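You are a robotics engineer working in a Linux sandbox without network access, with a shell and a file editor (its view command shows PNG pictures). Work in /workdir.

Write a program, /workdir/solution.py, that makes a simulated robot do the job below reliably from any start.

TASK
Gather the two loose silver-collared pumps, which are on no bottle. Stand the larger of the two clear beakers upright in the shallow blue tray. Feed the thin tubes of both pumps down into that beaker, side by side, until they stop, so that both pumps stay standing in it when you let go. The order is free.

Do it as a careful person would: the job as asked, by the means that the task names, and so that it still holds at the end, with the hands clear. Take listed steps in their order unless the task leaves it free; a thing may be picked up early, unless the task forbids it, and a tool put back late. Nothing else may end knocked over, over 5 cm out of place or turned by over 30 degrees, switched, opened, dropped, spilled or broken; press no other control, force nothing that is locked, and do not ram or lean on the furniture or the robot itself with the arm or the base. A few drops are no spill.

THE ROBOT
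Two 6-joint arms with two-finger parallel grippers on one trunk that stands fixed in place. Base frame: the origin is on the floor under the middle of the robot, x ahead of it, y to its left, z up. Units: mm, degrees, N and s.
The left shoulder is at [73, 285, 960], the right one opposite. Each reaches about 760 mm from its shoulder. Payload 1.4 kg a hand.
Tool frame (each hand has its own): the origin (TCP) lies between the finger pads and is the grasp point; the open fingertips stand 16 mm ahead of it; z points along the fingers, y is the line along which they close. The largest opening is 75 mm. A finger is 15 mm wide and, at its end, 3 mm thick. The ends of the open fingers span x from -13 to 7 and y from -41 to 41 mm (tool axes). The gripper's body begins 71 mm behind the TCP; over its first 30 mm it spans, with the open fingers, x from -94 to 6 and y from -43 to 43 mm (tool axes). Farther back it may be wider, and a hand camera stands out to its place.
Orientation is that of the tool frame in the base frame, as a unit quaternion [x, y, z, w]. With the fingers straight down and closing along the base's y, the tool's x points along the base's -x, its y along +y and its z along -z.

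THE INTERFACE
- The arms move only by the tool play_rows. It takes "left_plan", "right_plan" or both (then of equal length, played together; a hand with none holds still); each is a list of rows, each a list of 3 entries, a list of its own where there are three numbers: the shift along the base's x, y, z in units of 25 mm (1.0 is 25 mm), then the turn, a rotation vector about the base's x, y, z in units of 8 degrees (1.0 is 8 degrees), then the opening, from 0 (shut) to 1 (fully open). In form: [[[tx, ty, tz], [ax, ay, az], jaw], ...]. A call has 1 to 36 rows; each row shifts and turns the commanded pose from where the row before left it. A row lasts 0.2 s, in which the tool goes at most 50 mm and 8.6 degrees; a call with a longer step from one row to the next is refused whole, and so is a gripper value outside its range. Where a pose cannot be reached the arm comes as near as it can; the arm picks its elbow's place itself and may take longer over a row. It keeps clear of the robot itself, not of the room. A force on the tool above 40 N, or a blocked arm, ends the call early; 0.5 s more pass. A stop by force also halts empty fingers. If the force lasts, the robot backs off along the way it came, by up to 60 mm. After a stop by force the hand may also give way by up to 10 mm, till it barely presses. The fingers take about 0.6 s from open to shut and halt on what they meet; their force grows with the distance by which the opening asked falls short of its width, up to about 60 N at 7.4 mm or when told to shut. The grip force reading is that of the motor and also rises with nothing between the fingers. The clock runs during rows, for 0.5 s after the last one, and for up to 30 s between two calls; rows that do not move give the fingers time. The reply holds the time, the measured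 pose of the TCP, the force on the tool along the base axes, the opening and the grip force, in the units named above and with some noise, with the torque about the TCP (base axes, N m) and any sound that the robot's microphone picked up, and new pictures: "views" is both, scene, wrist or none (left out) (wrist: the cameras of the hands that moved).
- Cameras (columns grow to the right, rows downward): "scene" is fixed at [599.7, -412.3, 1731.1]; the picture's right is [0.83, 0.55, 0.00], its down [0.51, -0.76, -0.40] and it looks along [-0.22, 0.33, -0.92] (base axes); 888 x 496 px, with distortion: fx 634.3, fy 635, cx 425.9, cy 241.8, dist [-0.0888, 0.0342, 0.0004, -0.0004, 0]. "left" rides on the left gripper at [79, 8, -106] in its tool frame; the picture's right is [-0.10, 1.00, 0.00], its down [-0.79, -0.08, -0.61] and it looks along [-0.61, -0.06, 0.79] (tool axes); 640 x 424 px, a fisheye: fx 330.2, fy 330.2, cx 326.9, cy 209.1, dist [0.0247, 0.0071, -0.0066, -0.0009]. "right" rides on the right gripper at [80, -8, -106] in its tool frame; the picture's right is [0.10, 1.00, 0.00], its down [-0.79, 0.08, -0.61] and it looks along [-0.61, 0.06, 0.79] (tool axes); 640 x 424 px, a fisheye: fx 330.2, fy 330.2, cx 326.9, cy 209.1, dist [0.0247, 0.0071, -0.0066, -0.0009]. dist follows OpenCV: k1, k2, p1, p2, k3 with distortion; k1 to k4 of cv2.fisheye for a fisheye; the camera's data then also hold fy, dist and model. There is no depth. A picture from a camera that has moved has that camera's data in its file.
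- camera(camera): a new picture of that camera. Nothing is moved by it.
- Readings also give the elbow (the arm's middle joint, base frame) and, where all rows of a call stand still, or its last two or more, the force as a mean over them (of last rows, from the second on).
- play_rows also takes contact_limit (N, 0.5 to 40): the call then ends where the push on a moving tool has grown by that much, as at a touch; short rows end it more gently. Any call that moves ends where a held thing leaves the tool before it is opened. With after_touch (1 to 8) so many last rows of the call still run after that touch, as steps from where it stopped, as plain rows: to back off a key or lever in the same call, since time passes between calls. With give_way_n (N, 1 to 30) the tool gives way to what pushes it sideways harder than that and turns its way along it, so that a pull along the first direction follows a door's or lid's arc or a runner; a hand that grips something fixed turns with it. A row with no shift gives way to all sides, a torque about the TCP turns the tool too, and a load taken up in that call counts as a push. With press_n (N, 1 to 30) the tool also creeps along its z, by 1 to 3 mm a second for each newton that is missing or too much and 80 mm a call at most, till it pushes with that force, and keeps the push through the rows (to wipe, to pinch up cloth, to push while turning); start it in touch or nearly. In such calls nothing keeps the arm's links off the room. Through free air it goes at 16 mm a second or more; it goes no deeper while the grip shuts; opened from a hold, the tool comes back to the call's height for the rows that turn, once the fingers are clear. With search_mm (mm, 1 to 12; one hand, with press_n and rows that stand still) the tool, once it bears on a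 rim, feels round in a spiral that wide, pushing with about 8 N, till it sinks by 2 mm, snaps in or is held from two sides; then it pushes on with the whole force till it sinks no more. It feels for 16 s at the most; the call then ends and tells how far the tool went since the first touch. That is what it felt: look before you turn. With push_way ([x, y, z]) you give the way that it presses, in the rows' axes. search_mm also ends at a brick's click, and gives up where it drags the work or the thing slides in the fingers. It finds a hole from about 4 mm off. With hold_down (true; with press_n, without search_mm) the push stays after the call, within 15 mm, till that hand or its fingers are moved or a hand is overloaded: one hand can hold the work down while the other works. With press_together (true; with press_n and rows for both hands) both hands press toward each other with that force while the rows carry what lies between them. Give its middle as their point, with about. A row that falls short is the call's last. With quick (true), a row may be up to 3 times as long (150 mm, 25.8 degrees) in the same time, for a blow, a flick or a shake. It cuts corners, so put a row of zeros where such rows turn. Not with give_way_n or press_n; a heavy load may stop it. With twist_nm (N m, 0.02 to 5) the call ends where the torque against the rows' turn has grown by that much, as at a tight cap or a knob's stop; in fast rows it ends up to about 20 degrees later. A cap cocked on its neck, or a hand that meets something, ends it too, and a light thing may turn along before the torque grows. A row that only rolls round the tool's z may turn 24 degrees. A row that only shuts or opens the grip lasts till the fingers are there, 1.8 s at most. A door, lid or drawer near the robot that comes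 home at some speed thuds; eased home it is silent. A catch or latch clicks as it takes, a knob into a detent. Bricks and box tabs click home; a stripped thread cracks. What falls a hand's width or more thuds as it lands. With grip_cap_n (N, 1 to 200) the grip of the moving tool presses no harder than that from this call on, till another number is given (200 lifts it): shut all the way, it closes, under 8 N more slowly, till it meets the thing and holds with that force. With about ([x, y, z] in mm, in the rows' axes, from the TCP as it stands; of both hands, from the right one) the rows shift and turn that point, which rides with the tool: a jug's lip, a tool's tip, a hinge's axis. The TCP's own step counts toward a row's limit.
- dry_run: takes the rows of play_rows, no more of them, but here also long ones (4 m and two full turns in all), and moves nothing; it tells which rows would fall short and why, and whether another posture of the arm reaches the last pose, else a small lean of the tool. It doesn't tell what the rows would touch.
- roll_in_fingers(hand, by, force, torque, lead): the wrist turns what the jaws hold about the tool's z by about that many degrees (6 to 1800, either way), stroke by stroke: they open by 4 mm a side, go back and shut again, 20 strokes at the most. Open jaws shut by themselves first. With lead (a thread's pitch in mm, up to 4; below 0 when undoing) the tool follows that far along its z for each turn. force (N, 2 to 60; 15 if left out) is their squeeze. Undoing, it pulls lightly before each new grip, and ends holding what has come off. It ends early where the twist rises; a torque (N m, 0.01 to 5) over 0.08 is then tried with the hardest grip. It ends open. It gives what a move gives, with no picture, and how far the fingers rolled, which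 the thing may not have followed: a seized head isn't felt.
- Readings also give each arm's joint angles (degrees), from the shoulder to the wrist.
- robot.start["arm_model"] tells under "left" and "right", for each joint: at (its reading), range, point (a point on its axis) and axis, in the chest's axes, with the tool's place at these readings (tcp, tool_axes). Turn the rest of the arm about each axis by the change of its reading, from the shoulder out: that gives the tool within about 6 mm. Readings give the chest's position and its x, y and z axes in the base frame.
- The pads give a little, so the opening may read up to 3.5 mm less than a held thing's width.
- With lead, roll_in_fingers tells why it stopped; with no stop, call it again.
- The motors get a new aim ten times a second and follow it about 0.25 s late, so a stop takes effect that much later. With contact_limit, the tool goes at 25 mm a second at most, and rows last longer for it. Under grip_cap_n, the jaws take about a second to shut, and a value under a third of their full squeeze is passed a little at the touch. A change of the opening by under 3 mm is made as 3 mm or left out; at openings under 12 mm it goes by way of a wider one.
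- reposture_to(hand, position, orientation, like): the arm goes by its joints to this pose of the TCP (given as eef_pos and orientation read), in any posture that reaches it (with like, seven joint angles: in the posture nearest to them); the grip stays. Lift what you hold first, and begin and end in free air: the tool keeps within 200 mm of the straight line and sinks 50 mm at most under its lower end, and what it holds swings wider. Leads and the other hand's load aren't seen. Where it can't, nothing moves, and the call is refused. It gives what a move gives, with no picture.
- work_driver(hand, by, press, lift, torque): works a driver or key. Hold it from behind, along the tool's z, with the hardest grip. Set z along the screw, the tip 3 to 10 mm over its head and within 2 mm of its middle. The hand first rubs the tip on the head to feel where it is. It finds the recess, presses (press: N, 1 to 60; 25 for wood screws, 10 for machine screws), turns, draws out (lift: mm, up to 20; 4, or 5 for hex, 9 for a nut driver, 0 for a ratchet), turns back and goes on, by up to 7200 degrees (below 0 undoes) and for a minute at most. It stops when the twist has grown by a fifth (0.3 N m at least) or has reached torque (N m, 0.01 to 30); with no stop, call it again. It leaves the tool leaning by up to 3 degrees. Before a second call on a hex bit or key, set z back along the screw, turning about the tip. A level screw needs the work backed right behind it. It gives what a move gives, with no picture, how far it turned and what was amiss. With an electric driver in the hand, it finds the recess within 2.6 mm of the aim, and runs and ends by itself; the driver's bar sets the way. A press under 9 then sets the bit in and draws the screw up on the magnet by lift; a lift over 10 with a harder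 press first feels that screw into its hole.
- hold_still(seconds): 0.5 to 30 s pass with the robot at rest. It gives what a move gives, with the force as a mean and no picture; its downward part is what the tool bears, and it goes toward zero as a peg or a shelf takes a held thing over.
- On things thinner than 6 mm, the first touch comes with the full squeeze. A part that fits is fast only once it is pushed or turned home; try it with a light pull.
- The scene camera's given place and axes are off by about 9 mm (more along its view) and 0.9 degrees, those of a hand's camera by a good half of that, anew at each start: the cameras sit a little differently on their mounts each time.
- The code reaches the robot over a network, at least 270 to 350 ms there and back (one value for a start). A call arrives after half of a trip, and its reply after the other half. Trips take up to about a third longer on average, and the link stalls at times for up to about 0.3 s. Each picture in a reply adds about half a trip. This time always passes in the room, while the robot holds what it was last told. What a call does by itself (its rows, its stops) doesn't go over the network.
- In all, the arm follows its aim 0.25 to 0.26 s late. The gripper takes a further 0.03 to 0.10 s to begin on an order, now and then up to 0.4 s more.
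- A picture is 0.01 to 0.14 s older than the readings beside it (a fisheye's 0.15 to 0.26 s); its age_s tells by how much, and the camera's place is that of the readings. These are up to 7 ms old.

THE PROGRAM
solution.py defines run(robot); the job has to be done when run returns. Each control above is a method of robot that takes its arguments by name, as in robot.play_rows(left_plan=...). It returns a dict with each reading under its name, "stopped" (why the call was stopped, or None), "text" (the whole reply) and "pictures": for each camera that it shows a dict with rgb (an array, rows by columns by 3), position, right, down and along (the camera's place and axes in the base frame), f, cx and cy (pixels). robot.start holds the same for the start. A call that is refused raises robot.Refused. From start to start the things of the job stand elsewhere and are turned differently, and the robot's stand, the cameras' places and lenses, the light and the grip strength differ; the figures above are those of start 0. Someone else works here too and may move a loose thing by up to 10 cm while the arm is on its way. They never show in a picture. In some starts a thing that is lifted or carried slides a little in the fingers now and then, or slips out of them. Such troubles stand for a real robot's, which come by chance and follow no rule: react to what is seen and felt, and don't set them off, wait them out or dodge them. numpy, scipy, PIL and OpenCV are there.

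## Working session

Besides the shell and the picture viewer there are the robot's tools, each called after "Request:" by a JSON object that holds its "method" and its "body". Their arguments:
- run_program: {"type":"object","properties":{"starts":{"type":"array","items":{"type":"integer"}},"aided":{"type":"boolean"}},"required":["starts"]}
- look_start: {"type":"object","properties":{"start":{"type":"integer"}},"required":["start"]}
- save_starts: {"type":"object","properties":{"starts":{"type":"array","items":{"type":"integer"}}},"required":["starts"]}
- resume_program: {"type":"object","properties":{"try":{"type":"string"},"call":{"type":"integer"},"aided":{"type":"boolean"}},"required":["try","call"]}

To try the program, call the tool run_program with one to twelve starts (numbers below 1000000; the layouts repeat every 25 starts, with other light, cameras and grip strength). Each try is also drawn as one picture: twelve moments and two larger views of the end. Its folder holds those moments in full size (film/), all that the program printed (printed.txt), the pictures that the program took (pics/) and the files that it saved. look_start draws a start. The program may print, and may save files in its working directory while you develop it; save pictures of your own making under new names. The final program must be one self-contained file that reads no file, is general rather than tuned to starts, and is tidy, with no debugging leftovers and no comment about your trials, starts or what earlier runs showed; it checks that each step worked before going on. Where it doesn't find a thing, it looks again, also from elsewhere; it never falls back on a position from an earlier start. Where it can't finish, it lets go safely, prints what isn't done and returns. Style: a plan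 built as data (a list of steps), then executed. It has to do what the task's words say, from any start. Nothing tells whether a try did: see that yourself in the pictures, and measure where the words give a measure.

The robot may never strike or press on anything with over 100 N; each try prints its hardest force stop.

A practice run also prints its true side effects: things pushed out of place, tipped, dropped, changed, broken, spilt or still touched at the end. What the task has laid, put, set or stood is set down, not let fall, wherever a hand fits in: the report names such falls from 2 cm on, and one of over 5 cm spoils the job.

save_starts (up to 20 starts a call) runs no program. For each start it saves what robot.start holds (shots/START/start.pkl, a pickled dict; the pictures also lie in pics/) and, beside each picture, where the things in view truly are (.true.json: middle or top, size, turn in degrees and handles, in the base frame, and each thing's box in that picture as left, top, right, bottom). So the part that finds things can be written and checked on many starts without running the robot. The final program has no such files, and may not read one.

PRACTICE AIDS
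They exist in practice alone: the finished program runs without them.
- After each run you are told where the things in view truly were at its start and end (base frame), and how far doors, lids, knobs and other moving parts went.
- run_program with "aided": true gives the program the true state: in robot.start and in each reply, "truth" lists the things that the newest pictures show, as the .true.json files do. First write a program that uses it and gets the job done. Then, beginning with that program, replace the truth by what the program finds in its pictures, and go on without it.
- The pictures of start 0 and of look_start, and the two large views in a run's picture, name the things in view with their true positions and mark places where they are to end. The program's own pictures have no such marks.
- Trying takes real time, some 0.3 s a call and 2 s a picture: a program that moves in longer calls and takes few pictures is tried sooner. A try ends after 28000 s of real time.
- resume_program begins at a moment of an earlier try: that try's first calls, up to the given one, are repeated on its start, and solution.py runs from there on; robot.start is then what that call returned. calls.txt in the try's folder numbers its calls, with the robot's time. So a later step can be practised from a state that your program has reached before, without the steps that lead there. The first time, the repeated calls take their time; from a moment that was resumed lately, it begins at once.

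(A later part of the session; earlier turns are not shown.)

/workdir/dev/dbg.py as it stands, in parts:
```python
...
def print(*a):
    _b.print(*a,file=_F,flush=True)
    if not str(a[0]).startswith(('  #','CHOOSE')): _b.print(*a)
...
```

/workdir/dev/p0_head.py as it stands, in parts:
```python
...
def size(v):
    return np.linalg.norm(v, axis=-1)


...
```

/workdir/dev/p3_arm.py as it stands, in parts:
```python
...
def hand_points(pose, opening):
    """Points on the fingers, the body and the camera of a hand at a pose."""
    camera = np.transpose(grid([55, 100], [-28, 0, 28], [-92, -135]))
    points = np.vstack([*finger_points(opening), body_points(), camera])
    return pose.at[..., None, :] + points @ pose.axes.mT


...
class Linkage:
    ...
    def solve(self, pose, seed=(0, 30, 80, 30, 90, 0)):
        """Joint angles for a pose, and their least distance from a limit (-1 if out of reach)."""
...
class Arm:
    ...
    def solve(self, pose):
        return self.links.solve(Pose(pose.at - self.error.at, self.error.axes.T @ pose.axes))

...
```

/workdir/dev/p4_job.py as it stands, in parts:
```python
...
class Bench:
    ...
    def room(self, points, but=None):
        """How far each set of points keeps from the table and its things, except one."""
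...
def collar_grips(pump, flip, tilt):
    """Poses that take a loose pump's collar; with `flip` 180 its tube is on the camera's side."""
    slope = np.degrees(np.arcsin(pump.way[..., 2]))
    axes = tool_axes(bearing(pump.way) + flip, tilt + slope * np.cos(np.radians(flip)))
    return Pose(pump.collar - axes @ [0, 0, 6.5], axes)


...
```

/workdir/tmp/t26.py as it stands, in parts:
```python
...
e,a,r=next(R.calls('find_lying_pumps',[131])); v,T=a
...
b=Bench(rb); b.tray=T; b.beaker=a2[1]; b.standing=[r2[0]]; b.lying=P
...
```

```bash
cd /workdir && cat dev/p2_things.py; cat tmp/t26.py; cat tmp/sm.sh
```

```text
def ground(tray, points):
    """Height of what things stand on at these places."""
    return np.where(tray_gap(tray, points) < -8, TRAY_FLOOR_Z, TABLE_Z)


def visible_mean(values, shown, weights=1.0):
    """Mean of each row's values that are in sight; it fades as more of them are hidden."""
    return np.sum(values * shown * weights, axis=1) / np.sum((0.65 * shown + 0.35) * weights, axis=1)


# ---------------------------------------------------------------- the beaker

def beaker_score(view, beaker, part=slice(None)):
    """How well each of many beakers' rim, floor and sides show in the view (1: everywhere)."""
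    foot, axis = beaker.foot[:, None], beaker.axis[:, None]
    slant = np.cross(axis, unit(view.origin - foot - BEAKER_H / 2 * axis))
    side = unit(slant)
    front = np.cross(side, axis)
    a = np.linspace(0, 2 * np.pi, 28, endpoint=False)[:, None]
    out, around = np.cos(a) * side + np.sin(a) * front, np.cos(a) * front - np.sin(a) * side
    graze = np.clip(BEAKER_R / np.vecdot(view.origin - foot, front)[..., None], 0, 1)
    heights = np.linspace(6, BEAKER_H - 6, 12)[:, None]
    radii = np.interp(heights, [0, BEAKER_H], [BEAKER_R - 1.4, BEAKER_R + 0.3])
    lines = [(foot + BEAKER_H * axis + BEAKER_R * out, around, 1),
             (foot + BEAKER_FLOOR * axis + BEAKER_FOOT_R * out, around, 1)]
    lines += [(foot + heights * axis + radii * (graze * front + hand * np.sqrt(1 - graze ** 2) * side),
               -hand * axis + 0 * heights, size(slant)) for hand in (1, -1)]
    points, along, weights = map(np.hstack, zip(*[(p, way, w * np.ones(p.shape[:2])) for p, way, w in lines[part]]))
    pixels, step = view.across(points, along)
    inner, outer = pixels - 2 * step, pixels + 2 * step
    light_in, light_out = sample(view.light, inner), sample(view.light, outer)
    edge = light_in - light_out + np.abs(sample(view.tint, outer)) - np.abs(sample(view.tint, inner))
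    ridge = sample(view.light, pixels) - np.maximum(light_in, light_out)
    milky = ((np.abs(sample(view.tint, inner)) < 0.25)
             & (np.abs(light_in - np.median(light_in, axis=1, keepdims=True)) < 0.4))
    return visible_mean(np.tanh(np.maximum(edge / 0.1, ridge / 0.04)) * milky, view.shows(pixels), weights)


def best_fit(shapes, score, spread, **effort):
    """The best scoring of a family of shapes, and its score."""
    best, value = search(lambda v: score(shapes(v)), spread, **effort)
    return pick(shapes(best[None]), 0), value


def fit_beaker(views, tray, near, spread):
    """The upright beaker within `spread` of `near` that fits best, and its score."""
    def shapes(v):
        foot = near + np.c_[v, np.zeros(len(v))]
        foot[:, 2] = ground(tray, foot)
        return Beaker(foot, np.tile(UP, (len(v), 1)))

    def score(beakers):
        return np.mean([beaker_score(view, beakers) for view in views], axis=0)

    return best_fit(shapes, score, spread, first=int(2000 + np.prod(spread) / 3))


def refit_beaker(views, tray, beaker, spread):
    beaker, score = fit_beaker(views, tray, beaker.foot, [spread, spread])
    if score < 0.4:
        raise Setback("the beaker is not where it was")
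    return beaker


def find_beaker(view, tray):
    """The likeliest upright beaker, and its score; the plain tray is not apt to feign one."""
    inside, score = fit_beaker([view], tray, tray.centre, TRAY_HALF - BEAKER_R)
    return max((inside, 1.5 * score), fit_beaker([view], tray, tray.centre, WORK_AREA), key=lambda fit: fit[1])


def fit_held_beaker(view, beaker):
    """The beaker that fits best when it may have slid or swung, rim first, and its score."""
    def shapes(v):
        axis = turn(np.c_[v[:, 3:], np.zeros(len(v))]) @ beaker.axis
        return Beaker(beaker.foot + v[:, :3] + BEAKER_H * (beaker.axis - axis), axis)

    for part, spread in ((slice(1), [8, 8, 14, 10, 10]), (slice(None), [1.5, 1.5, 1.5, 8, 8])):
        beaker, score = best_fit(shapes, lambda beakers: beaker_score(view, beakers, part), spread,
                                 first=20000, rounds=10)
    return beaker, score


# ---------------------------------------------------------------- the pumps

STARK, FAINT = 0.35, 0.12  # a tube's contrast on the table and through the beaker's wall


def tube_points(pump, lengths):
    lengths = np.asarray(lengths, float)[:, None]
    bent = (np.maximum(lengths - 20, 0) / (TUBE_END - 20)) ** 2
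    return pump.collar[..., None, :] + lengths * pump.way[..., None, :] + bent * pump.bow[..., None, :]


def tube_tip(pump):
    return pump.collar + TUBE_END * pump.way + pump.bow


def pump_points(pump):
    """Points along a pump, and its radius at each."""
    lengths = np.linspace(HEAD_END + 6, TUBE_END, 25)
    return tube_points(pump, lengths), np.interp(lengths, [-24, -10, 10, 12, 22], [9, 13, 13, 5, 2])


def contrast(view, bright, *dark, full):
    """Whether the bright pixels stand out from the dark ones, from -1 to 1; 0 where hidden."""
    step = sample(view.light, bright) - np.max([sample(view.light, d) for d in dark], axis=0)
    return np.tanh(step / full) * view.shows(bright)


def tube_score(view, pump, full):
    """How well each of many pumps' thin white tube shows in the view, and how well its end."""
    points = tube_points(pump, np.r_[np.linspace(26, TUBE_END - 6, 14), TUBE_END - 2.5, TUBE_END + 3])
    pixels, step = view.across(points, pump.way[:, None])
    step *= 1 + 3 * view.focal[0] / size(points - view.origin)[..., None]
    ridge = contrast(view, pixels, pixels + step, pixels - step, full=full)[:, :-1]
    beyond = [pixels[:, -1] + aside * step[:, -1] for aside in (-0.6, 0, 0.6)]
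    end = np.maximum(contrast(view, pixels[:, -2], *beyond, full=1.5 * full), 0)
    return visible_mean(ridge, view.shows(pixels[:, :-1])), end


def head_score(view, pump):
    """How well each of many pumps' white head shows in the view, at its sides and at its end."""
    collar, way = pump.collar[:, None], pump.way[:, None]
    side = unit(np.cross(way, view.origin - collar))
    lengths, radii = np.array([[-30, -25, -21, -16]]).T, np.array([[8, 8, 8, 10]]).T
    middles = np.tile(collar + lengths * way, (1, 2, 1))
    outs = np.concatenate([side * np.ones((4, 1)), -side * np.ones((4, 1))], 1)
    radii = np.tile(radii, (2, 1))
    sides = contrast(view, view.project(middles + (radii - 2) * outs),
                     view.project(middles + (radii + 3) * outs), full=0.8)
    facing = np.sign(np.sum((view.origin - collar) * way, axis=-1, keepdims=True))
    a = np.radians([[-35], [0], [35]])
    end = collar + HEAD_END * way + 7.5 * (np.sin(a) * side + np.cos(a) * facing * np.cross(side, way))
    ends = contrast(view, view.project(end + 2 * way), view.project(end - 2.5 * way), full=0.8)
    return sides.mean(axis=1), ends.mean(axis=1)


def pump_score(views, pump, full):
    """How well each of many pumps shows in the views (1: wholly in all of them)."""
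    parts = [(*tube_score(view, pump, full), *head_score(view, pump)) for view in views]
    return np.array([0.45, 0.05, 0.3, 0.2]) @ np.mean(parts, axis=0)


def fit_loose_pump(views, pump, spread_mm, spread_deg):
    """The pump, shifted level and swung about its head, that fits best, and its score."""
    def shapes(v):
        way = turn(v[:, 2:3] * UP) @ pump.way
        collar = pump.collar + HEAD * (pump.way - way) + np.c_[v[:, :2], np.zeros(len(v))]
        return Pump(collar, way, np.cross(UP, way) * np.clip(v[:, 3:], -8, 8))

    return best_fit(shapes, lambda pumps: pump_score(views, pumps, STARK),
                    [spread_mm, spread_mm, spread_deg, 7], first=6000, rounds=9)


def refit_pump(views, tray, pump, spread):
    pump, score = fit_loose_pump(views, pump, spread, 8)
    if score < 0.4:
        raise Setback("the pump is not where it was")
    return pump


def bowed_pumps(collar, tip, bow):
    """Pumps from collars toward tips, with tubes that bow by two amounts across that line."""
    chord = unit(tip - collar)
    bow = np.matvec(toward(-UP, chord)[..., :2], bow * np.minimum(7 / size(bow), 1)[:, None])
    return Pump(collar, unit(TUBE_END * chord - bow), bow)


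def fit_propped_pump(views, pump):
    """The best fitting of the pumps that look like a flat one in the first view, and its score."""
    head = pump.collar + HEAD * pump.way
    sight = unit(views[0].origin - head)
    hinge = unit(np.cross(pump.way, sight))

    def shapes(v):
        way = turn(v[:, :1] * hinge + v[:, 1:2] * sight) @ pump.way
        collar = head + (v[:, 2:5] + [55, 0, 0]) @ [sight / sight[2], hinge, pump.way] - HEAD * way
        return bowed_pumps(collar, collar + TUBE_END * way, v[:, 5:])

    def score(pumps):
        sunk = np.minimum(pumps.collar[:, 2] - 8, tube_tip(pumps)[:, 2] + 3) < TABLE_Z
        return pump_score(views, pumps, STARK) - sunk

    return best_fit(shapes, score, [75, 5, 60, 3, 6, 6, 6], first=40000, rounds=12)


def fit_held_pump(views, pump, spread):
    """The hanging pump near the given one whose tube fits best, and its score."""
    def shapes(v):
        along = v[:, :1] * unit(tube_tip(best) - best.collar)
        collar, tip = (np.c_[level, np.zeros(len(v))] + along for level in (v[:, 1:3], v[:, 3:5]))
        return bowed_pumps(best.collar + collar, tube_tip(best) + tip, v[:, 5:])

    def score(pumps):
        strayed = size((pumps.collar - pump.collar) * [1, 1, 0.5]) / spread
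        tubes = np.mean([tube_score(view, pumps, FAINT) for view in views], axis=0)
        return np.array([0.7, 0.3]) @ tubes - 0.15 * strayed ** 2

    best = pump
    for aside in (spread, 2):
        best, value = best_fit(shapes, score, [spread, aside, aside, 1.4 * aside, 1.4 * aside, 6, 6],
                               first=30000, rounds=12)
    return best, value


def fit_standing_pump(views, beaker):
    """The pump leaning in the beaker that fits best, and its score."""
    def shapes(v):
        out = heading(v[:, 0])
        collar, tip = (32 + v[:, 1:2]) * out, (v[:, 2:3] - 19) * out + v[:, 3:4] * np.cross(UP, out)
        tip *= np.minimum(BEAKER_FOOT_R / size(tip), 1)[:, None]
        collar[:, 2] = np.sqrt(TUBE_END ** 2 - size(collar - tip) ** 2)
        floor = beaker.foot + (BEAKER_FLOOR + 1) * UP
        return bowed_pumps(floor + collar, floor + tip, v[:, 4:])

    return best_fit(shapes, lambda pumps: pump_score(views, pumps, FAINT), [180, 9, 12, 20, 6, 6],
                    first=40000, rounds=12)


def hide_pump(views, pump):
    """Leave a pump out of the views, so that it is not taken for the other one."""
    ball = np.vstack([np.eye(3), -np.eye(3)])
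    for view in views:
        view.hide(tube_points(pump, np.linspace(20, TUBE_END + 2, 8)), 2)
        view.hide(np.vstack([point + 8 * ball for point in tube_points(pump, [HEAD_END + 6, -16])]), 1)


def find_standing_pumps(views, beaker):
    pumps = []
    while len(pumps) < 2:
        pump, score = fit_standing_pump(views, beaker)
        if score < 0.45:
            break
        pumps.append(pump)
        hide_pump(views, pump)
    return pumps


def on_no_bottle(view, pump):
    """Whether the wood or the tray shows close beside a lying pump."""
    side = np.cross(UP, pump.way)
    beside = tube_points(pump, np.linspace(-30, 70, 11))[:, None] + np.array([[-16], [16]]) * side
    return np.mean(np.abs(sample(view.tint, view.project(beside))) > 0.08) > 0.1


def white_heads(view, tray):
    """Where white things of a pump head's size show in the work area, if they lie flat."""
    x, y = np.meshgrid(*(np.arange(-half, half, 2.0) for half in WORK_AREA))
    points = tray.centre + np.stack([x, y, 0 * x], -1)
    points[..., 2] = ground(tray, points) + COLLAR_R
    pixels = view.project(points)
    light = cv2.morphologyEx(sample(view.light, pixels), cv2.MORPH_TOPHAT, np.ones((15, 15)))
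    white = ((light > 0.6) & view.shows(pixels)).astype(np.uint8)
    blobs = cv2.GaussianBlur(light * cv2.morphologyEx(white, cv2.MORPH_OPEN, np.ones((5, 5))), (0, 0), 3)
    return points[(blobs == cv2.dilate(blobs, np.ones((11, 11)))) & (blobs > 0.3)]


def find_loose_pumps(view, tray, close):
    """The loose pumps in view, the clearest first; `close` views tell how those at the tray rest."""
    fits = []
    for head in white_heads(view, tray):
        pump, score = fit_loose_pump([view], Pump(head - HEAD * heading(0), heading(0), np.zeros(3)), 6, 180)
        if score < 0.42 or not on_no_bottle(view, pump):
            continue
        pump, score = fit_loose_pump([view], pump, 6, 8)
        if close and tray_gap(tray, pump_points(pump)[0]).min() < 10:
            propped, value = fit_propped_pump([view, *close], pump)
            if value > max(0.45, fit_loose_pump([view, *close], pump, 4, 3)[1] + 0.08):
                pump, score = propped, value + 0.15
        fits.append((pump, score))
    return distinct([pump for pump, score in sorted(fits, key=lambda fit: -fit[1]) if score > 0.6])


def distinct(pumps):
    """The pumps without those that repeat an earlier one."""
    return [pump for k, pump in enumerate(pumps)
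            if all(size(pump.collar - other.collar) > 20 for other in pumps[:k])]


exec(open('tmp/lg.py').read())
R=Run('runs/009_start6')
e,a,r=next(R.calls('find_lying_pumps',[131])); v,T=a
e2,a2,r2=next(R.calls('fit_standing_pump',[135])); close=a2[0]
hide_pump([v],r2[0]); hide_pump(close,r2[0])
t=time.time(); P=find_loose_pumps(v,T,close); print(P,time.time()-t); print(e['tp'])
class Rb: pass
rb=Rb(); rb.start={**pickle.load(open(R.d+'/log.pkl','rb'))[3],'pictures':{'left':{**R.P[0],'rgb':R.rgb(0)},'right':{**R.P[1],'rgb':R.rgb(1)}}}
b=Bench(rb); b.tray=T; b.beaker=a2[1]; b.standing=[r2[0]]; b.lying=P
flip,tilt=grid([0,180],[-45,-30,-15,0,15,30,45])
for arm in b.arms: print(grip_merits(b,arm,P[0],flip,tilt,P[0]))
b.lying=[]
held=Pump(np.array([0,0,6.5]),np.array([1.,0,0]),np.zeros(3))
for d in (-45,-60,-75,-90):
  f=b.beaker.foot; b.standing=[pick(bowed_pumps((f+34*heading(d)+100*UP)[None],(f-28*heading(d)+5*UP)[None],np.ones((1,2))),0)]
  m=feed_merits(b,b.arms[1],held); y,l,tp=feed_ways(); k=np.argsort(-m)[:4]; print(d,m[k],y[k],l[k],np.vecdot(tp[k],heading(y[k]+90)))
#!/bin/bash
# short summary of a run's debug log: low scores, big errors, setbacks
for d in "$@"; do echo "== $d"; python3 - "$d" <<'P'
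import re,sys
for l in open(sys.argv[1]+'/dbg.txt'):
    l=l.rstrip(); m=re.match(r'  #(\d+) t\d+ (\w+) (\d\.\d\d)? ?',l); e=re.search(r'err \[([^\]]*)\]',l)
    err=sum(float(x)**2 for x in e.group(1).split())**.5 if e else 0
    if m and m.group(3):
        s=float(m.group(3)); f=m.group(2)
        if f=='fit_standing_pump': show=.33<s<.55
        elif f=='fit_beaker': show=(s>.5 and 5<err) or (s<.55 and err<8)
        else: show=s<.55 or 8<err<60
        if show: print(l[:140])
    elif 'slide' in l:
        v=re.search(r'miss \[([^\]]*)\]',l)
        if sum(float(x)**2 for x in v.group(1).split())**.5>5: print(l)
    elif 'find_loose' in l or 'carry' in l or ('register' in l and 'None' not in l): pass
    elif l.startswith('CHOOSE'): print('   ',re.sub(r"[{}':]|CHOOSE| \d\.\ds",'',l))
    else: print(l[:200])
P
done
```

```bash
cd /workdir && cat tmp/lg.py
cat > tmp/t27.py <<'E'
exec(open('tmp/t26.py').read().split("b.lying=[]")[0])
print(b.beaker, b.standing, P)
for f_,t_ in zip(flip,tilt):
    po=collar_grips(P[0],f_,t_); pts=hand_points(po,48)
    w=size((pts-b.beaker.foot)[:,:2])-35; z=pts[:,2]-b.beaker.foot[2]-88
    d=np.hypot(w,np.maximum(z,0)); k=d.argmin()
    bb=b.beaker; b.beaker=None; r=b.room(pts,P[0]); b.beaker=bb
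    print(f_,t_,'shell',d.min().round(1),w[k].round(1),z[k].round(1),'others',r.round(1),[a.solve(po)[1].round(1) for a in b.arms])
E
python3 tmp/t27.py
```

```text
# helpers to replay logged fits:  exec(open('tmp/lg.py').read())
import pickle,glob,sys,time,os
exec(''.join(open(f).read() for f in sorted(glob.glob('/workdir/dev/p[0-9]*.py'))))
np.set_printoptions(precision=1,suppress=True,linewidth=200)
class Run:
    def __init__(s,d):
        d=glob.glob('/workdir/runs/%03d_*'%d)[0] if isinstance(d,int) else d
        s.d=d; s.P,s.L=pickle.load(open(d+'/log.pkl','rb'))[:2]
    def rgb(s,k): return cv2.imdecode(s.P[k]['rgb'],1)
    def un(s,a):
        if isinstance(a,tuple) and isinstance(a[0],str):
            if a[0]=='view':
                v=View({**s.P[a[1]],'rgb':s.rgb(a[1])}).posed(a[2],a[3]); v.open=np.unpackbits(a[4])[:v.open.size].reshape(v.open.shape).astype(np.float32); v.rgb=s.rgb(a[1]); v.n=s.P[a[1]]['n']; return v
            return globals()[a[0]](*a[1:])
        if isinstance(a,list): return [s.un(x) for x in a]
        return a
    def calls(s,f,n=None):
        for e in s.L:
            if e['f']==f and (n is None or e['n'] in n): yield e,s.un(e['a']),s.un(e['r'])
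def draw(v,things=(),tray=None,sc=1,crop=None,gain=1.3):
    im=cv2.resize(np.clip(v.rgb[...,::-1]*gain,0,255).astype(np.uint8),None,fx=sc,fy=sc,interpolation=cv2.INTER_CUBIC)
    def dots(P,c):
        for p in v.project(P):
            if np.isfinite(p).all() and abs(p).max()<3000: cv2.circle(im,tuple(np.round((p+.5)*sc-.5).astype(int).tolist()),1,c,-1)
    for c in cv2.findContours((v.open<.5).astype(np.uint8),cv2.RETR_LIST,cv2.CHAIN_APPROX_NONE)[0]: cv2.polylines(im,[(c*sc).astype(np.int32)],True,(255,0,255),1)
    for t in things:
        if isinstance(t,Beaker):
            S=toward(UP,t.axis); ring=35*heading(np.arange(0,360,15.))@S.T
            dots(t.foot+4*t.axis+ring*31/35,(0,255,0)); dots(t.foot+88*t.axis+ring,(0,255,0))
        else: dots(tube_points(t,[-34,-10,0,10,30,50,70,90,113]),(0,0,255))
    if tray:
        c=np.array([[1,1,0],[-1,1,0],[-1,-1,0],[1,-1,0]])*[*TRAY_HALF,0]@turn(UP*tray.yaw).T+[*tray.centre[:2],TRAY_RIM_Z]
        dots((c+np.linspace(.06,.94,12)[:,None,None]*(np.roll(c,-1,0)-c)).reshape(-1,3),(0,255,255))
    if crop is not None:
        p=((v.project(crop[0])+.5)*sc).astype(int); im=cv2.getRectSubPix(im,(crop[1],crop[2]),(float(p[0]),float(p[1])))
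    cv2.putText(im,str(getattr(v,'n','')),(4,16),0,.55,(0,255,255),1)
    return im
def mont(ims,cols,out='/workdir/tmp/m.png',sc=1):
    H=max(i.shape[0] for i in ims);W=max(i.shape[1] for i in ims)
    ims=[cv2.copyMakeBorder(i,0,H-i.shape[0],0,W-i.shape[1],0) for i in ims]
    while len(ims)%cols: ims.append(ims[0]*0)
    m=np.vstack([np.hstack(ims[k:k+cols]) for k in range(0,len(ims),cols)])
    cv2.imwrite(out,cv2.resize(m,None,fx=sc,fy=sc,interpolation=cv2.INTER_AREA))
[Pump(collar=array([450.1,   9.1, 879.2]), way=array([ 0.5, -0.9, -0.1]), bow=array([-3.1, -1.1, -3. ]))] 3.1325066089630127
[('Pump', array([450.3,  10. , 877.7]), array([ 0.5, -0.9, -0.1]), array([0., 0., 0.]))]
[-inf -inf -inf -inf -inf -inf -inf -inf -inf -inf -inf -inf -inf -inf]
[-inf -inf -inf -inf -inf -inf -inf -inf -inf -inf -inf -inf -inf -inf]
Beaker(foot=array([464.1,  11.6, 784. ]), axis=array([0., 0., 1.])) [Pump(collar=array([490.1,  -8.6, 884. ]), way=array([-0.5,  0.3, -0.8]), bow=array([ 0.5, -6.5, -2.4]))] [Pump(collar=array([450.1,   9.1, 879.2]), way=array([ 0.5, -0.9, -0.1]), bow=array([-3.1, -1.1, -3. ]))]
0.0 -45.0 shell 1.7 -1.7 -1.5 others -8.4 [np.float64(-1.0), np.float64(12.8)]
0.0 -30.0 shell 2.8 2.8 -1.4 others -9.7 [np.float64(-1.0), np.float64(15.0)]
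0.0 -15.0 shell 2.6 2.6 -3.9 others -8.1 [np.float64(-1.0), np.float64(13.7)]
0.0 0.0 shell 2.6 2.6 -2.8 others -1.6 [np.float64(-1.0), np.float64(9.5)]
0.0 15.0 shell 2.7 2.7 -2.1 others 4.1 [np.float64(15.9), np.float64(1.8)]
0.0 30.0 shell 2.6 2.6 -1.4 others 6.3 [np.float64(44.1), np.float64(-1.0)]
0.0 45.0 shell 2.6 2.6 -0.1 others 6.6 [np.float64(69.0), np.float64(-1.0)]
180.0 -45.0 shell 2.6 2.6 -0.1 others 6.6 [np.float64(-1.0), np.float64(-1.0)]
180.0 -30.0 shell 2.6 2.6 -1.4 others 8.2 [np.float64(-1.0), np.float64(-1.0)]
180.0 -15.0 shell 2.7 2.7 -2.1 others 10.6 [np.float64(-1.0), np.float64(-1.0)]
180.0 0.0 shell 2.6 2.6 -2.8 others 11.2 [np.float64(-1.0), np.float64(2.3)]
180.0 15.0 shell 2.6 2.6 -3.9 others 9.6 [np.float64(-1.0), np.float64(9.7)]
180.0 30.0 shell 2.9 2.9 -4.3 others 5.9 [np.float64(-1.0), np.float64(12.9)]
180.0 45.0 shell 2.7 2.6 0.7 others -2.4 [np.float64(-1.0), np.float64(12.3)]
```

Request:
{"method": "run_program", "body": {"starts": [12,13,14], "aided": true}}

```text
start 12: the program ran to its end; ended at 683 s after 219 calls; force stops 0; side effects: none; picture: runs/010_start12/film.png
truly, at the start (base frame, mm): large beaker middle [439.0, -222.0, 824.0], turned 176.0 degrees; pump tray top [433.0, -1.0, 784.0], turned -1.0 degrees; spare treatment pump middle [418.0, -150.0, 793.0], turned -90.0 degrees; beaker top [439.0, -222.0, 784.0], turned 176.0 degrees; spare treatment pump middle [353.0, 160.0, 793.0], turned 90.0 degrees; first spare pump head middle [345.0, -150.0, 793.0], slid to -0.0 (shut 0.0, open 5.0); pump tray middle [433.0, -1.0, 791.0], turned -1.0 degrees; second spare pump head middle [425.0, 160.0, 793.0], slid to -0.0 (shut 0.0, open 5.0); round bottle middle [617.0, 111.0, 799.0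], turned 2.0 degrees; round bottle middle [658.0, -34.0, 799.0], turned 103.0 degrees; round bottle middle [655.0, 111.0, 799.0], turned 2.0 degrees; drip tray middle [675.0, -395.0, 791.0], turned -90.0 degrees
truly, at the end (base frame, mm): large beaker middle [431.0, 0.0, 828.0], turned 174.0 degrees; pump tray top [433.0, -1.0, 784.0], turned -1.0 degrees; spare treatment pump middle [441.0, 7.0, 851.0], turned 106.0 degrees; beaker top [431.0, 0.0, 788.0], turned 174.0 degrees; spare treatment pump middle [434.0, -8.0, 844.0], turned -69.0 degrees; overcap middle [603.0, 435.0, 914.0], turned -78.0 degrees; clear square bottle pump head middle [603.0, 435.0, 916.0], slid to -0.0 (shut 0.0, open 5.0); short treatment pump middle [603.0, 435.0, 848.0], turned -78.0 degrees; square bottle middle [603.0, 435.0, 838.0], turned -78.0 degrees; first spare pump head middle [468.0, 46.0, 905.0], slid to -0.0 (shut 0.0, open 5.0); second spare pump head middle [453.0, -44.0, 904.0], slid to -0.0 (shut 0.0, open 5.0)
truly, parts that move: first spare pump head slides from 0 (shut) to 5 (open) mm: -0 at the start, -0 to -0 on the way, -0 at the end; second spare pump head slides from 0 (shut) to 5 (open) mm: -0 at the start, -0 to -0 on the way, -0 at the end; clear square bottle pump head slides from 0 (shut) to 5 (open) mm: -0 at the start, -0 to -0 on the way, -0 at the end; clear lotion sample bottle pump head slides from 0 (shut) to 5 (open) mm: -0 at the start, -0 to -0 on the way, -0 at the end; clear round bottle pump head slides from 0 (shut) to 5 (open) mm: -0 at the start, -0 to -0 on the way, -0 at the end
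Setback: the tray is not where it was
Setback: the pump is not where it was
Setback: the pump is not where it was
The job is done.
calls 219 pics 68 clock 682.4

start 13: the program ran to its end; ended at 816 s after 257 calls; force stops 0; side effects: none; picture: runs/010_start13/film.png
truly, at the start (base frame, mm): large beaker middle [518.0, -197.0, 824.0], turned -5.0 degrees; pump tray top [480.0, 60.0, 784.0], turned 0.0 degrees; spare treatment pump middle [468.0, -100.0, 793.0], turned -90.0 degrees; beaker top [518.0, -197.0, 784.0], turned -5.0 degrees; spare treatment pump middle [403.0, 210.0, 793.0], turned 90.0 degrees; pump tray middle [480.0, 60.0, 791.0], turned 0.0 degrees; first spare pump head middle [395.0, -100.0, 793.0], slid to -0.0 (shut 0.0, open 5.0); second spare pump head middle [475.0, 210.0, 793.0], slid to -0.0 (shut 0.0, open 5.0)
truly, at the end (base frame, mm): large beaker middle [481.0, 57.0, 828.0], turned -12.0 degrees; pump tray top [480.0, 60.0, 784.0], turned 0.0 degrees; spare treatment pump middle [488.0, 65.0, 850.0], turned 138.0 degrees; beaker top [481.0, 57.0, 788.0], turned -12.0 degrees; spare treatment pump middle [479.0, 50.0, 846.0], turned -34.0 degrees; first spare pump head middle [509.0, 108.0, 905.0], slid to -0.0 (shut 0.0, open 5.0); overcap middle [653.0, 485.0, 914.0], turned -78.0 degrees; clear square bottle pump head middle [653.0, 485.0, 916.0], slid to -0.0 (shut 0.0, open 5.0)
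truly, parts that move: first spare pump head slides from 0 (shut) to 5 (open) mm: -0 at the start, -0 to -0 on the way, -0 at the end; second spare pump head slides from 0 (shut) to 5 (open) mm: -0 at the start, -0 to -0 on the way, -0 at the end; clear lotion sample bottle pump head slides from 0 (shut) to 5 (open) mm: -0 at the start, -0 to -0 on the way, -0 at the end; clear round bottle pump head slides from 0 (shut) to 5 (open) mm: -0 at the start, -0 to -0 on the way, -0 at the end; clear square bottle pump head slides from 0 (shut) to 5 (open) mm: -0 at the start, -0 to -0 on the way, -0 at the end
Setback: the right arm does not reach [482.  13. 912.]
Setback: the pump is not where it was
Setback: the pump is not where it was
Setback: the right arm does not reach [ 496.   88. 1006.]
Setback: the right arm does not reach [494.  80. 946.]
Setback: the pump is not where it was
Setback: the pump is not where it was
The job is done.
calls 257 pics 79 clock 815.6

start 14: the program ran to its end; ended at 873 s after 197 calls; force stops 0; side effects: none; picture: runs/010_start14/film.png
truly, at the start (base frame, mm): large beaker middle [476.0, -234.0, 824.0], turned -63.0 degrees; pump tray top [407.0, 7.0, 784.0], turned -90.0 degrees; spare treatment pump middle [418.0, -150.0, 793.0], turned -90.0 degrees; beaker top [476.0, -234.0, 784.0], turned -63.0 degrees; spare treatment pump middle [353.0, 160.0, 793.0], turned 90.0 degrees; pump tray middle [407.0, 7.0, 791.0], turned -90.0 degrees; second spare pump head middle [425.0, 160.0, 793.0], slid to -0.0 (shut 0.0, open 5.0); first spare pump head middle [345.0, -150.0, 793.0], slid to -0.0 (shut 0.0, open 5.0); round bottle middle [617.0, 111.0, 799.0], turned 2.0 degrees; round bottle middle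 [658.0, -34.0, 799.0], turned 103.0 degrees; round bottle middle [655.0, 111.0, 799.0], turned 2.0 degrees; stirring paddle middle [585.0, -660.0, 784.0], turned -87.0 degrees
truly, at the end (base frame, mm): large beaker middle [410.0, 14.0, 828.0], turned -60.0 degrees; pump tray top [407.0, 7.0, 784.0], turned -90.0 degrees; spare treatment pump middle [418.0, -150.0, 793.0], turned -90.0 degrees; beaker top [410.0, 14.0, 788.0], turned -60.0 degrees; spare treatment pump middle [412.0, 6.0, 845.0], turned -61.0 degrees; first spare pump head middle [345.0, -150.0, 793.0], slid to -0.0 (shut 0.0, open 5.0); overcap middle [603.0, 435.0, 914.0], turned -78.0 degrees; clear square bottle pump head middle [603.0, 435.0, 916.0], slid to -0.0 (shut 0.0, open 5.0); short treatment pump middle [603.0, 435.0, 848.0], turned -78.0 degrees; square bottle middle [603.0, 435.0, 838.0], turned -78.0 degrees; second spare pump head middle [427.0, -33.0, 904.0], slid to -0.0 (shut 0.0, open 5.0)
truly, parts that move: second spare pump head slides from 0 (shut) to 5 (open) mm: -0 at the start, -0 to -0 on the way, -0 at the end; first spare pump head slides from 0 (shut) to 5 (open) mm: -0 at the start, -0 to -0 on the way, -0 at the end; clear square bottle pump head slides from 0 (shut) to 5 (open) mm: -0 at the start, -0 to -0 on the way, -0 at the end; clear lotion sample bottle pump head slides from 0 (shut) to 5 (open) mm: -0 at the start, -0 to -0 on the way, -0 at the end; clear round bottle pump head slides from 0 (shut) to 5 (open) mm: -0 at the start, -0 to -0 on the way, -0 at the end
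Setback: the beaker is not where it was
Setback: the left arm does not reach [ 372. -131.  910.]
Setback: the left arm does not reach [ 372. -131.  910.]
Setback: the left arm does not reach [ 371. -131.  910.]
Setback: the left arm does not reach [ 372. -131.  910.]
Setback: the left arm does not reach [ 372. -131.  910.]
Setback: the left arm does not reach [ 372. -131.  910.]
Setback: the left arm does not reach [ 372. -131.  910.]
Setback: the left arm does not reach [ 372. -131.  910.]
Setback: the left arm does not reach [ 372. -131.  910.]
Setback: the left arm does not reach [ 372. -131.  910.]
Setback: the left arm does not reach [ 372. -131.  910.]
Not done: stand the second pump in the beaker
calls 197 pics 62 clock 872.5
```

```bash
cd /workdir && tmp/sm.sh runs/010_start12 runs/010_start13; tmp/sm.sh runs/010_start14 | head -30
```

```text
== runs/010_start12
     take the beaker right side 1, yaw 30, pitch 10, swing 0 
  #13 t32 fit_beaker 0.51 foot [ 438.5 -222.9  780. ] err [1.6 0.5 0. ] tilt 0/0 (0.1s)
  #19 t48 register None (0.1s)
Setback: the tray is not where it was
  #21 t54 fit_held_beaker 0.73 foot [ 433.5 -210.1  834.3] err [-4.1 10.7 10.2] tilt 3/1 (0.7s)
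  #23 t58 fit_held_beaker 0.76 foot [ 439.7 -216.1  793.8] err [-3.9 17.5  8.8] tilt 1/2 (0.7s)
  #25 slide right calls 2 miss [ 2.1  1.9 10.7] w 5.6
     take the beaker right side -1, yaw 30, pitch 10, swing 0 
  #32 t85 fit_beaker 0.54 foot [ 441.1 -227.2  780. ] err [-2.   7.2  0. ] tilt 0/0 (0.1s)
  #35 t91 fit_beaker 0.55 foot [ 443.9 -222.8  780. ] err [ 0.7 11.6  0. ] tilt 0/0 (0.1s)
  #39 t97 fit_beaker 0.51 foot [ 443.4 -220.3  780. ] err [ 0.3 14.1  0. ] tilt 0/0 (0.1s)
  #42 t106 fit_held_beaker 0.75 foot [ 441.2 -223.8  833.7] err [-0.6  9.5 12.6] tilt 3/1 (0.7s)
     take a pump left which 0 0.0
     feed the tube in left yaw -75, lean 26 
     turn the pump round right  (np.float64(0.0), np.float64(0.0), (array([ 400.2, -182.4,  793. ]), array([-0., -1.,  0.])))
  #113 t330 register None (0.0s)
  #116 t335 register None (0.0s)
     take a pump right which 0 -10.0
  #141 t408 register None (0.1s)
     feed the tube in right yaw 75, lean 26 
     take a pump right which 0 -10.0
  #189 t567 fit_loose_pump 0.37 collar [453.1  30.2 886.8] brg -118 el -48 bow 5 err [-2.4 -0.6  0.9] way [ 7.3 -5.1  0.5] (0.1s)
Setback: the pump is not where it was
  #197 t595 fit_standing_pump 0.36 collar [460.7  26.3 881.8] brg -113 el -54 bow 5 err [ 5.1 -4.4 -4. ] way [17.2  0.3 -6.9] (0.7s)
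     take a pump right which 0 0.0
  #206 t639 fit_loose_pump 0.45 collar [458.3  35.8 886.6] brg -120 el -49 bow 5 err [2.7 5.  0.8] way [ 5.4 -2.6 -0.6] (0.1s)
  #210 t646 fit_loose_pump 0.30 collar [460.8  41.7 886.6] brg -118 el -49 bow 5 err [ 5.2 10.9  0.8] way [ 8.1 -4.1 -0.6] (0.1s)
Setback: the pump is not where it was
  #218 t675 fit_standing_pump 0.48 collar [457.2  28.2 885.3] brg -114 el -61 bow 6 err [ 1.7 -2.6 -0.6] way [ 20.6  11.4 -14.1] (0.6s)
The job is done.
calls 219 pics 68 clock 682.4
== runs/010_start13
     take the beaker right side 1, yaw 30, pitch 20, swing 0 
Setback: the right arm does not reach [482.  13. 912.]
     take a pump left which 1 0.0
     feed the tube in left yaw -75, lean 26 
  #58 slide left calls 2 miss [ 2.  -1.   4.9] w 26.2
     turn the pump round right  (np.float64(0.0), np.float64(0.0), (array([ 439.2, -135.9,  793. ]), array([-0., -1.,  0.])))
  #88 t265 register None (0.0s)
  #90 t269 register None (0.0s)
     take a pump right which 0 -10.0
  #112 t337 register None (0.0s)
     feed the tube in right yaw 75, lean 26 
  #148 t447 fit_standing_pump 0.38 collar [488.8  75.8 883.1] brg -110 el -53 bow 7 err [-5.5 -4.  -2.9] way [17.9 -1.4 -5.5] (0.7s)
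     take a pump right which 0 -10.0
  #157 t478 fit_loose_pump 0.38 collar [494.7  81.5 885.7] brg -126 el -47 bow 5 err [ 0.4  1.8 -0.3] way [-4.2  1.1  1.4] (0.1s)
Setback: the pump is not where it was
  #165 t506 fit_standing_pump 0.37 collar [493.2  84.3 885. ] brg -128 el -58 bow 2 err [-1.1  4.5 -0.9] way [  3.6  15.  -10.8] (0.7s)
     take a pump right which 0 -10.0
  #176 t540 fit_loose_pump 0.38 collar [493.4  82.8 885.8] brg -122 el -50 bow 1 err [-0.9  3.  -0.1] way [ 2.5  1.1 -1.9] (0.1s)
Setback: the pump is not where it was
  #184 t568 fit_standing_pump 0.37 collar [493.5  83.9 884.3] brg -135 el -56 bow 3 err [-0.8  4.1 -1.7] way [-3.6 17.9 -9.1] (0.7s)
     take a pump right which 0 -10.0
  #195 t602 fit_loose_pump 0.42 collar [495.   81.7 885.8] brg -126 el -47 bow 5 err [ 0.8  2.  -0.1] way [-3.8  0.7  1.4] (0.1s)
     feed the tube in right yaw 75, lean 26 
  #206 t640 fit_held_pump 0.24 collar [475.5  19.1 884.4] brg 128 el -61 bow 7 err [17.   7.6  2.3] way [-54.5 -23.9 -10.5] (0.7s)
Setback: the right arm does not reach [ 496.   88. 1006.]
  #215 slide right calls 2 miss [2.7 1.7 8.5] w 26.4
Setback: the right arm does not reach [494.  80. 946.]
  #224 t693 fit_standing_pump 0.43 collar [489.9  80.4 884.4] brg -120 el -57 bow 5 err [-1.3  3.5 -1.4] way [ 1.6 13.9 -9.8] (0.7s)
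     take a pump right which 0 -10.0
  #228 t715 fit_loose_pump 0.54 collar [489.9  79.2 885.8] brg -117 el -49 bow 5 err [-1.3  2.2  0.1] way [-1.1  0.7 -0.1] (0.1s)
  #233 slide right calls 2 miss [-1.7 -0.7 -5.4] w 48.5
  #234 t726 fit_loose_pump 0.08 collar [489.7  88.1 885.8] brg -116 el -49 bow 0 err [-1.6 11.2  0.1] way [-0.2  0.2 -0.1] (0.1s)
Setback: the pump is not where it was
  #242 t754 fit_standing_pump 0.41 collar [489.2  80.9 884.8] brg -123 el -58 bow 7 err [-2.   4.  -0.9] way [ -0.6  16.1 -10.2] (0.7s)
     take a pump right which 0 0.0
  #246 t776 fit_loose_pump 0.48 collar [488.2  75.5 886.2] brg -116 el -49 bow 5 err [-3.1 -1.4  0.4] way [-0.3  0.3 -0.2] (0.1s)
  #248 t781 fit_loose_pump 0.36 collar [486.8  77.9 886.2] brg -123 el -49 bow 3 err [-4.4  1.1  0.4] way [-8.5  5.1 -0.2] (0.1s)
Setback: the pump is not where it was
  #256 t808 fit_standing_pump 0.46 collar [497.2  73.  881.5] brg -104 el -53 bow 7 err [ 5.9 -3.8 -4.3] way [15.9  0.1 -4.5] (0.7s)
The job is done.
calls 257 pics 79 clock 815.6
== runs/010_start14
     take the beaker right side 1, yaw 30, pitch 10, swing 0 
Setback: the beaker is not where it was
     take the beaker right side -1, yaw 30, pitch 10, swing 0 
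     take a pump left which 1 0.0
     feed the tube in left yaw -75, lean 26 
  #67 slide left calls 2 miss [ 2.4 -1.6  4.9] w 26.0
     take a pump left which 0 0.0
Setback: the left arm does not reach [ 372. -131.  910.]
     take a pump left which 0 0.0
Setback: the left arm does not reach [ 372. -131.  910.]
     take a pump left which 0 0.0
Setback: the left arm does not reach [ 371. -131.  910.]
     take a pump left which 0 0.0
Setback: the left arm does not reach [ 372. -131.  910.]
     take a pump left which 0 0.0
Setback: the left arm does not reach [ 372. -131.  910.]
     take a pump left which 0 0.0
Setback: the left arm does not reach [ 372. -131.  910.]
     take a pump left which 0 0.0
Setback: the left arm does not reach [ 372. -131.  910.]
     take a pump left which 0 0.0
Setback: the left arm does not reach [ 372. -131.  910.]
     take a pump left which 0 0.0
Setback: the left arm does not reach [ 372. -131.  910.]
     take a pump left which 0 0.0
Setback: the left arm does not reach [ 372. -131.  910.]
     take a pump left which 0 0.0
Setback: the left arm does not reach [ 372. -131.  910.]
Not done: stand the second pump in the beaker
```

```bash
cd /workdir && grep -n "" runs/010_start12/dbg.txt | sed -n '60,100p' | cut -c1-190; ls runs/010_start12 runs/010_start12/film
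```

```text
60:  #101 t295 find_loose_pumps collar [ 370.2 -151.4  793. ] brg 0 el 0 bow 7 err [2.1 0.1 0. ] way [-0.   0.2  0. ] (0.5s)
61:CHOOSE turn the pump round right {} (np.float64(0.0), np.float64(0.0), (array([ 400.2, -182.4,  793. ]), array([-0., -1.,  0.]))) 2.9s
62:  #104 t307 fit_loose_pump 0.95 collar [ 369.4 -150.7  793. ] brg 0 el 0 bow 6 err [1.4 0.8 0. ] way [-0.   0.3  0. ] (0.1s)
63:  #106 t311 fit_loose_pump 0.96 collar [ 369.1 -151.   793. ] brg -0 el 0 bow 6 err [1.1 0.5 0. ] way [-0.  -0.6  0. ] (0.1s)
64:  #108 slide right calls 1 miss [0.1 0.6 1.4] w 47.6
65:  #109 t316 fit_loose_pump 0.97 collar [ 369.  -150.7  793. ] brg 0 el 0 bow 4 err [0.9 0.8 0. ] way [-0.   0.6  0. ] (0.1s)
66:  #109 slide right calls 0 miss [0.2 0.1 1.2] w 47.6
67:  #111 carry from 841 at 841 to 846 (0.0s)
68:  #113 t330 register None (0.0s)
69:  #115 slide right calls 2 miss [-1.4 -0.9 -1.9] w 26.0
70:  #116 t335 register None (0.0s)
71:  #118 slide right calls 2 miss [-0.1 -0.1  0. ] w 26.0
72:  #127 t369 fit_beaker 0.74 foot [428.9  -1.5 784. ] err [ 1.5 -1.1  0. ] tilt 0/0 (0.3s)
73:  #127 t369 fit_standing_pump 0.83 collar [443.  -31.8 882.1] brg 124 el -55 bow 3 err [ 0.2  0.8 -0.8] way [-7.3 -2.1  1.3] (0.7s)
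74:  #127 t369 fit_standing_pump 0.27 collar [447.6 -34.2 885.5] brg 98 el -58 bow 3 err [ 4.8 -1.6  2.6] way [21.4  3.2 -2.3] (0.7s)
75:  #128 t377 find_loose_pumps collar [ 404.8 -183.6  793. ] brg -91 el 0 bow 6 err [ 1.5  0.4 -1. ] way [ 0.3 -0.   0. ] (0.6s)
76:CHOOSE take a pump right {'which': 0} -10.0 1.8s
77:  #131 t390 fit_loose_pump 0.79 collar [ 405.9 -184.2  793. ] brg -90 el 0 bow 4 err [ 2.6 -0.2 -1. ] way [ 2.3 -0.   0. ] (0.1s)
78:  #134 t396 fit_loose_pump 0.81 collar [ 406.1 -183.4  793. ] brg -90 el 0 bow 4 err [ 2.8  0.5 -1. ] way [ 1.4 -0.   0. ] (0.1s)
79:  #140 slide right calls 2 miss [0.5 0.5 0.2] w 47.9
80:  #141 t408 register None (0.1s)
81:  #141 t408 fit_loose_pump 0.80 collar [ 405.3 -182.2  793. ] brg -90 el 0 bow 5 err [ 2.   1.7 -1. ] way [ 2.4 -0.   0. ] (0.1s)
82:  #141 slide right calls 0 miss [0.5 0.5 0.3] w 47.9
83:CHOOSE feed the tube in right {'yaw': 75, 'lean': 26}  0.3s
84:  #143 carry from 841 at 841 to 938 (0.0s)
85:  #144 carry from 937 at 1009 to 1043 (0.1s)
86:  #150 t442 register [15.2  8.6 -7.2  1.9 -0.1 -1.2] (0.1s)
87:  #150 t442 fit_beaker 0.76 foot [428.6  -0.1 784. ] err [1.3 0.3 0. ] tilt 0/0 (0.3s)
88:  #150 t442 fit_held_pump 0.93 collar [443.4 -31.4 883.3] brg 117 el -52 bow 7 err [0.6 1.2 0.4] way [-2.7  5.8  4.7] (0.7s)
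89:  #151 t444 fit_held_pump 0.98 collar [ 447.9   44.7 1047.4] brg -112 el -63 bow 7 err [-0.7  4.7  2.2] way [-3.1  0.4  0.4] (0.7s)
90:  #157 t460 register [-15.  -11.7   7.8  -1.8   0.6   0.7] (0.1s)
91:  #157 t460 fit_beaker 0.75 foot [428.2   0.3 784. ] err [0.9 0.7 0. ] tilt 0/0 (0.2s)
92:  #157 t460 fit_held_pump 0.94 collar [443.7 -31.3 884.9] brg 117 el -52 bow 7 err [0.9 1.3 2. ] way [-2.4  5.1  4.1] (0.7s)
93:  #158 t462 fit_held_pump 0.84 collar [448.3  37.8 924.8] brg -97 el -60 bow 5 err [-4.1  5.3  1.4] way [ 9.7 -6.9  2.5] (0.7s)
94:  #160 slide right calls 1 miss [-0.3  0.8  3.1] w 26.6
95:  #164 t477 register [13.9 11.4 -8.7  1.7 -0.4 -0.8] (0.1s)
96:  #164 t477 fit_beaker 0.72 foot [428.8   0.5 784. ] err [0.5 1.9 0. ] tilt 0/0 (0.2s)
97:  #164 t477 fit_held_pump 0.94 collar [443.6 -31.3 883.9] brg 117 el -52 bow 7 err [-0.1  1.2  0.9] way [-1.2  5.   3.6] (0.7s)
98:  #165 t479 fit_held_pump 0.81 collar [450.7  30.2 891.6] brg -104 el -60 bow 7 err [-4.   5.9  1.5] way [ 6.6 -9.   3.5] (0.7s)
99:  #174 t512 register [-15.3  -9.4   7.5  -1.7   0.1   1. ] (0.1s)
100:  #176 t519 register [14.6  8.3 -6.7  1.9 -0.1 -0.9] (0.1s)
runs/010_start12:
calls.txt
dbg.txt
film
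film.png
log.pkl
pics
printed.txt
solution.py

runs/010_start12/film:
00_0s.png
01_31s.png
02_52s.png
03_84s.png
04_123s.png
05_177s.png
06_229s.png
07_320s.png
08_444s.png
09_563s.png
10_610s.png
11_683s.png
```

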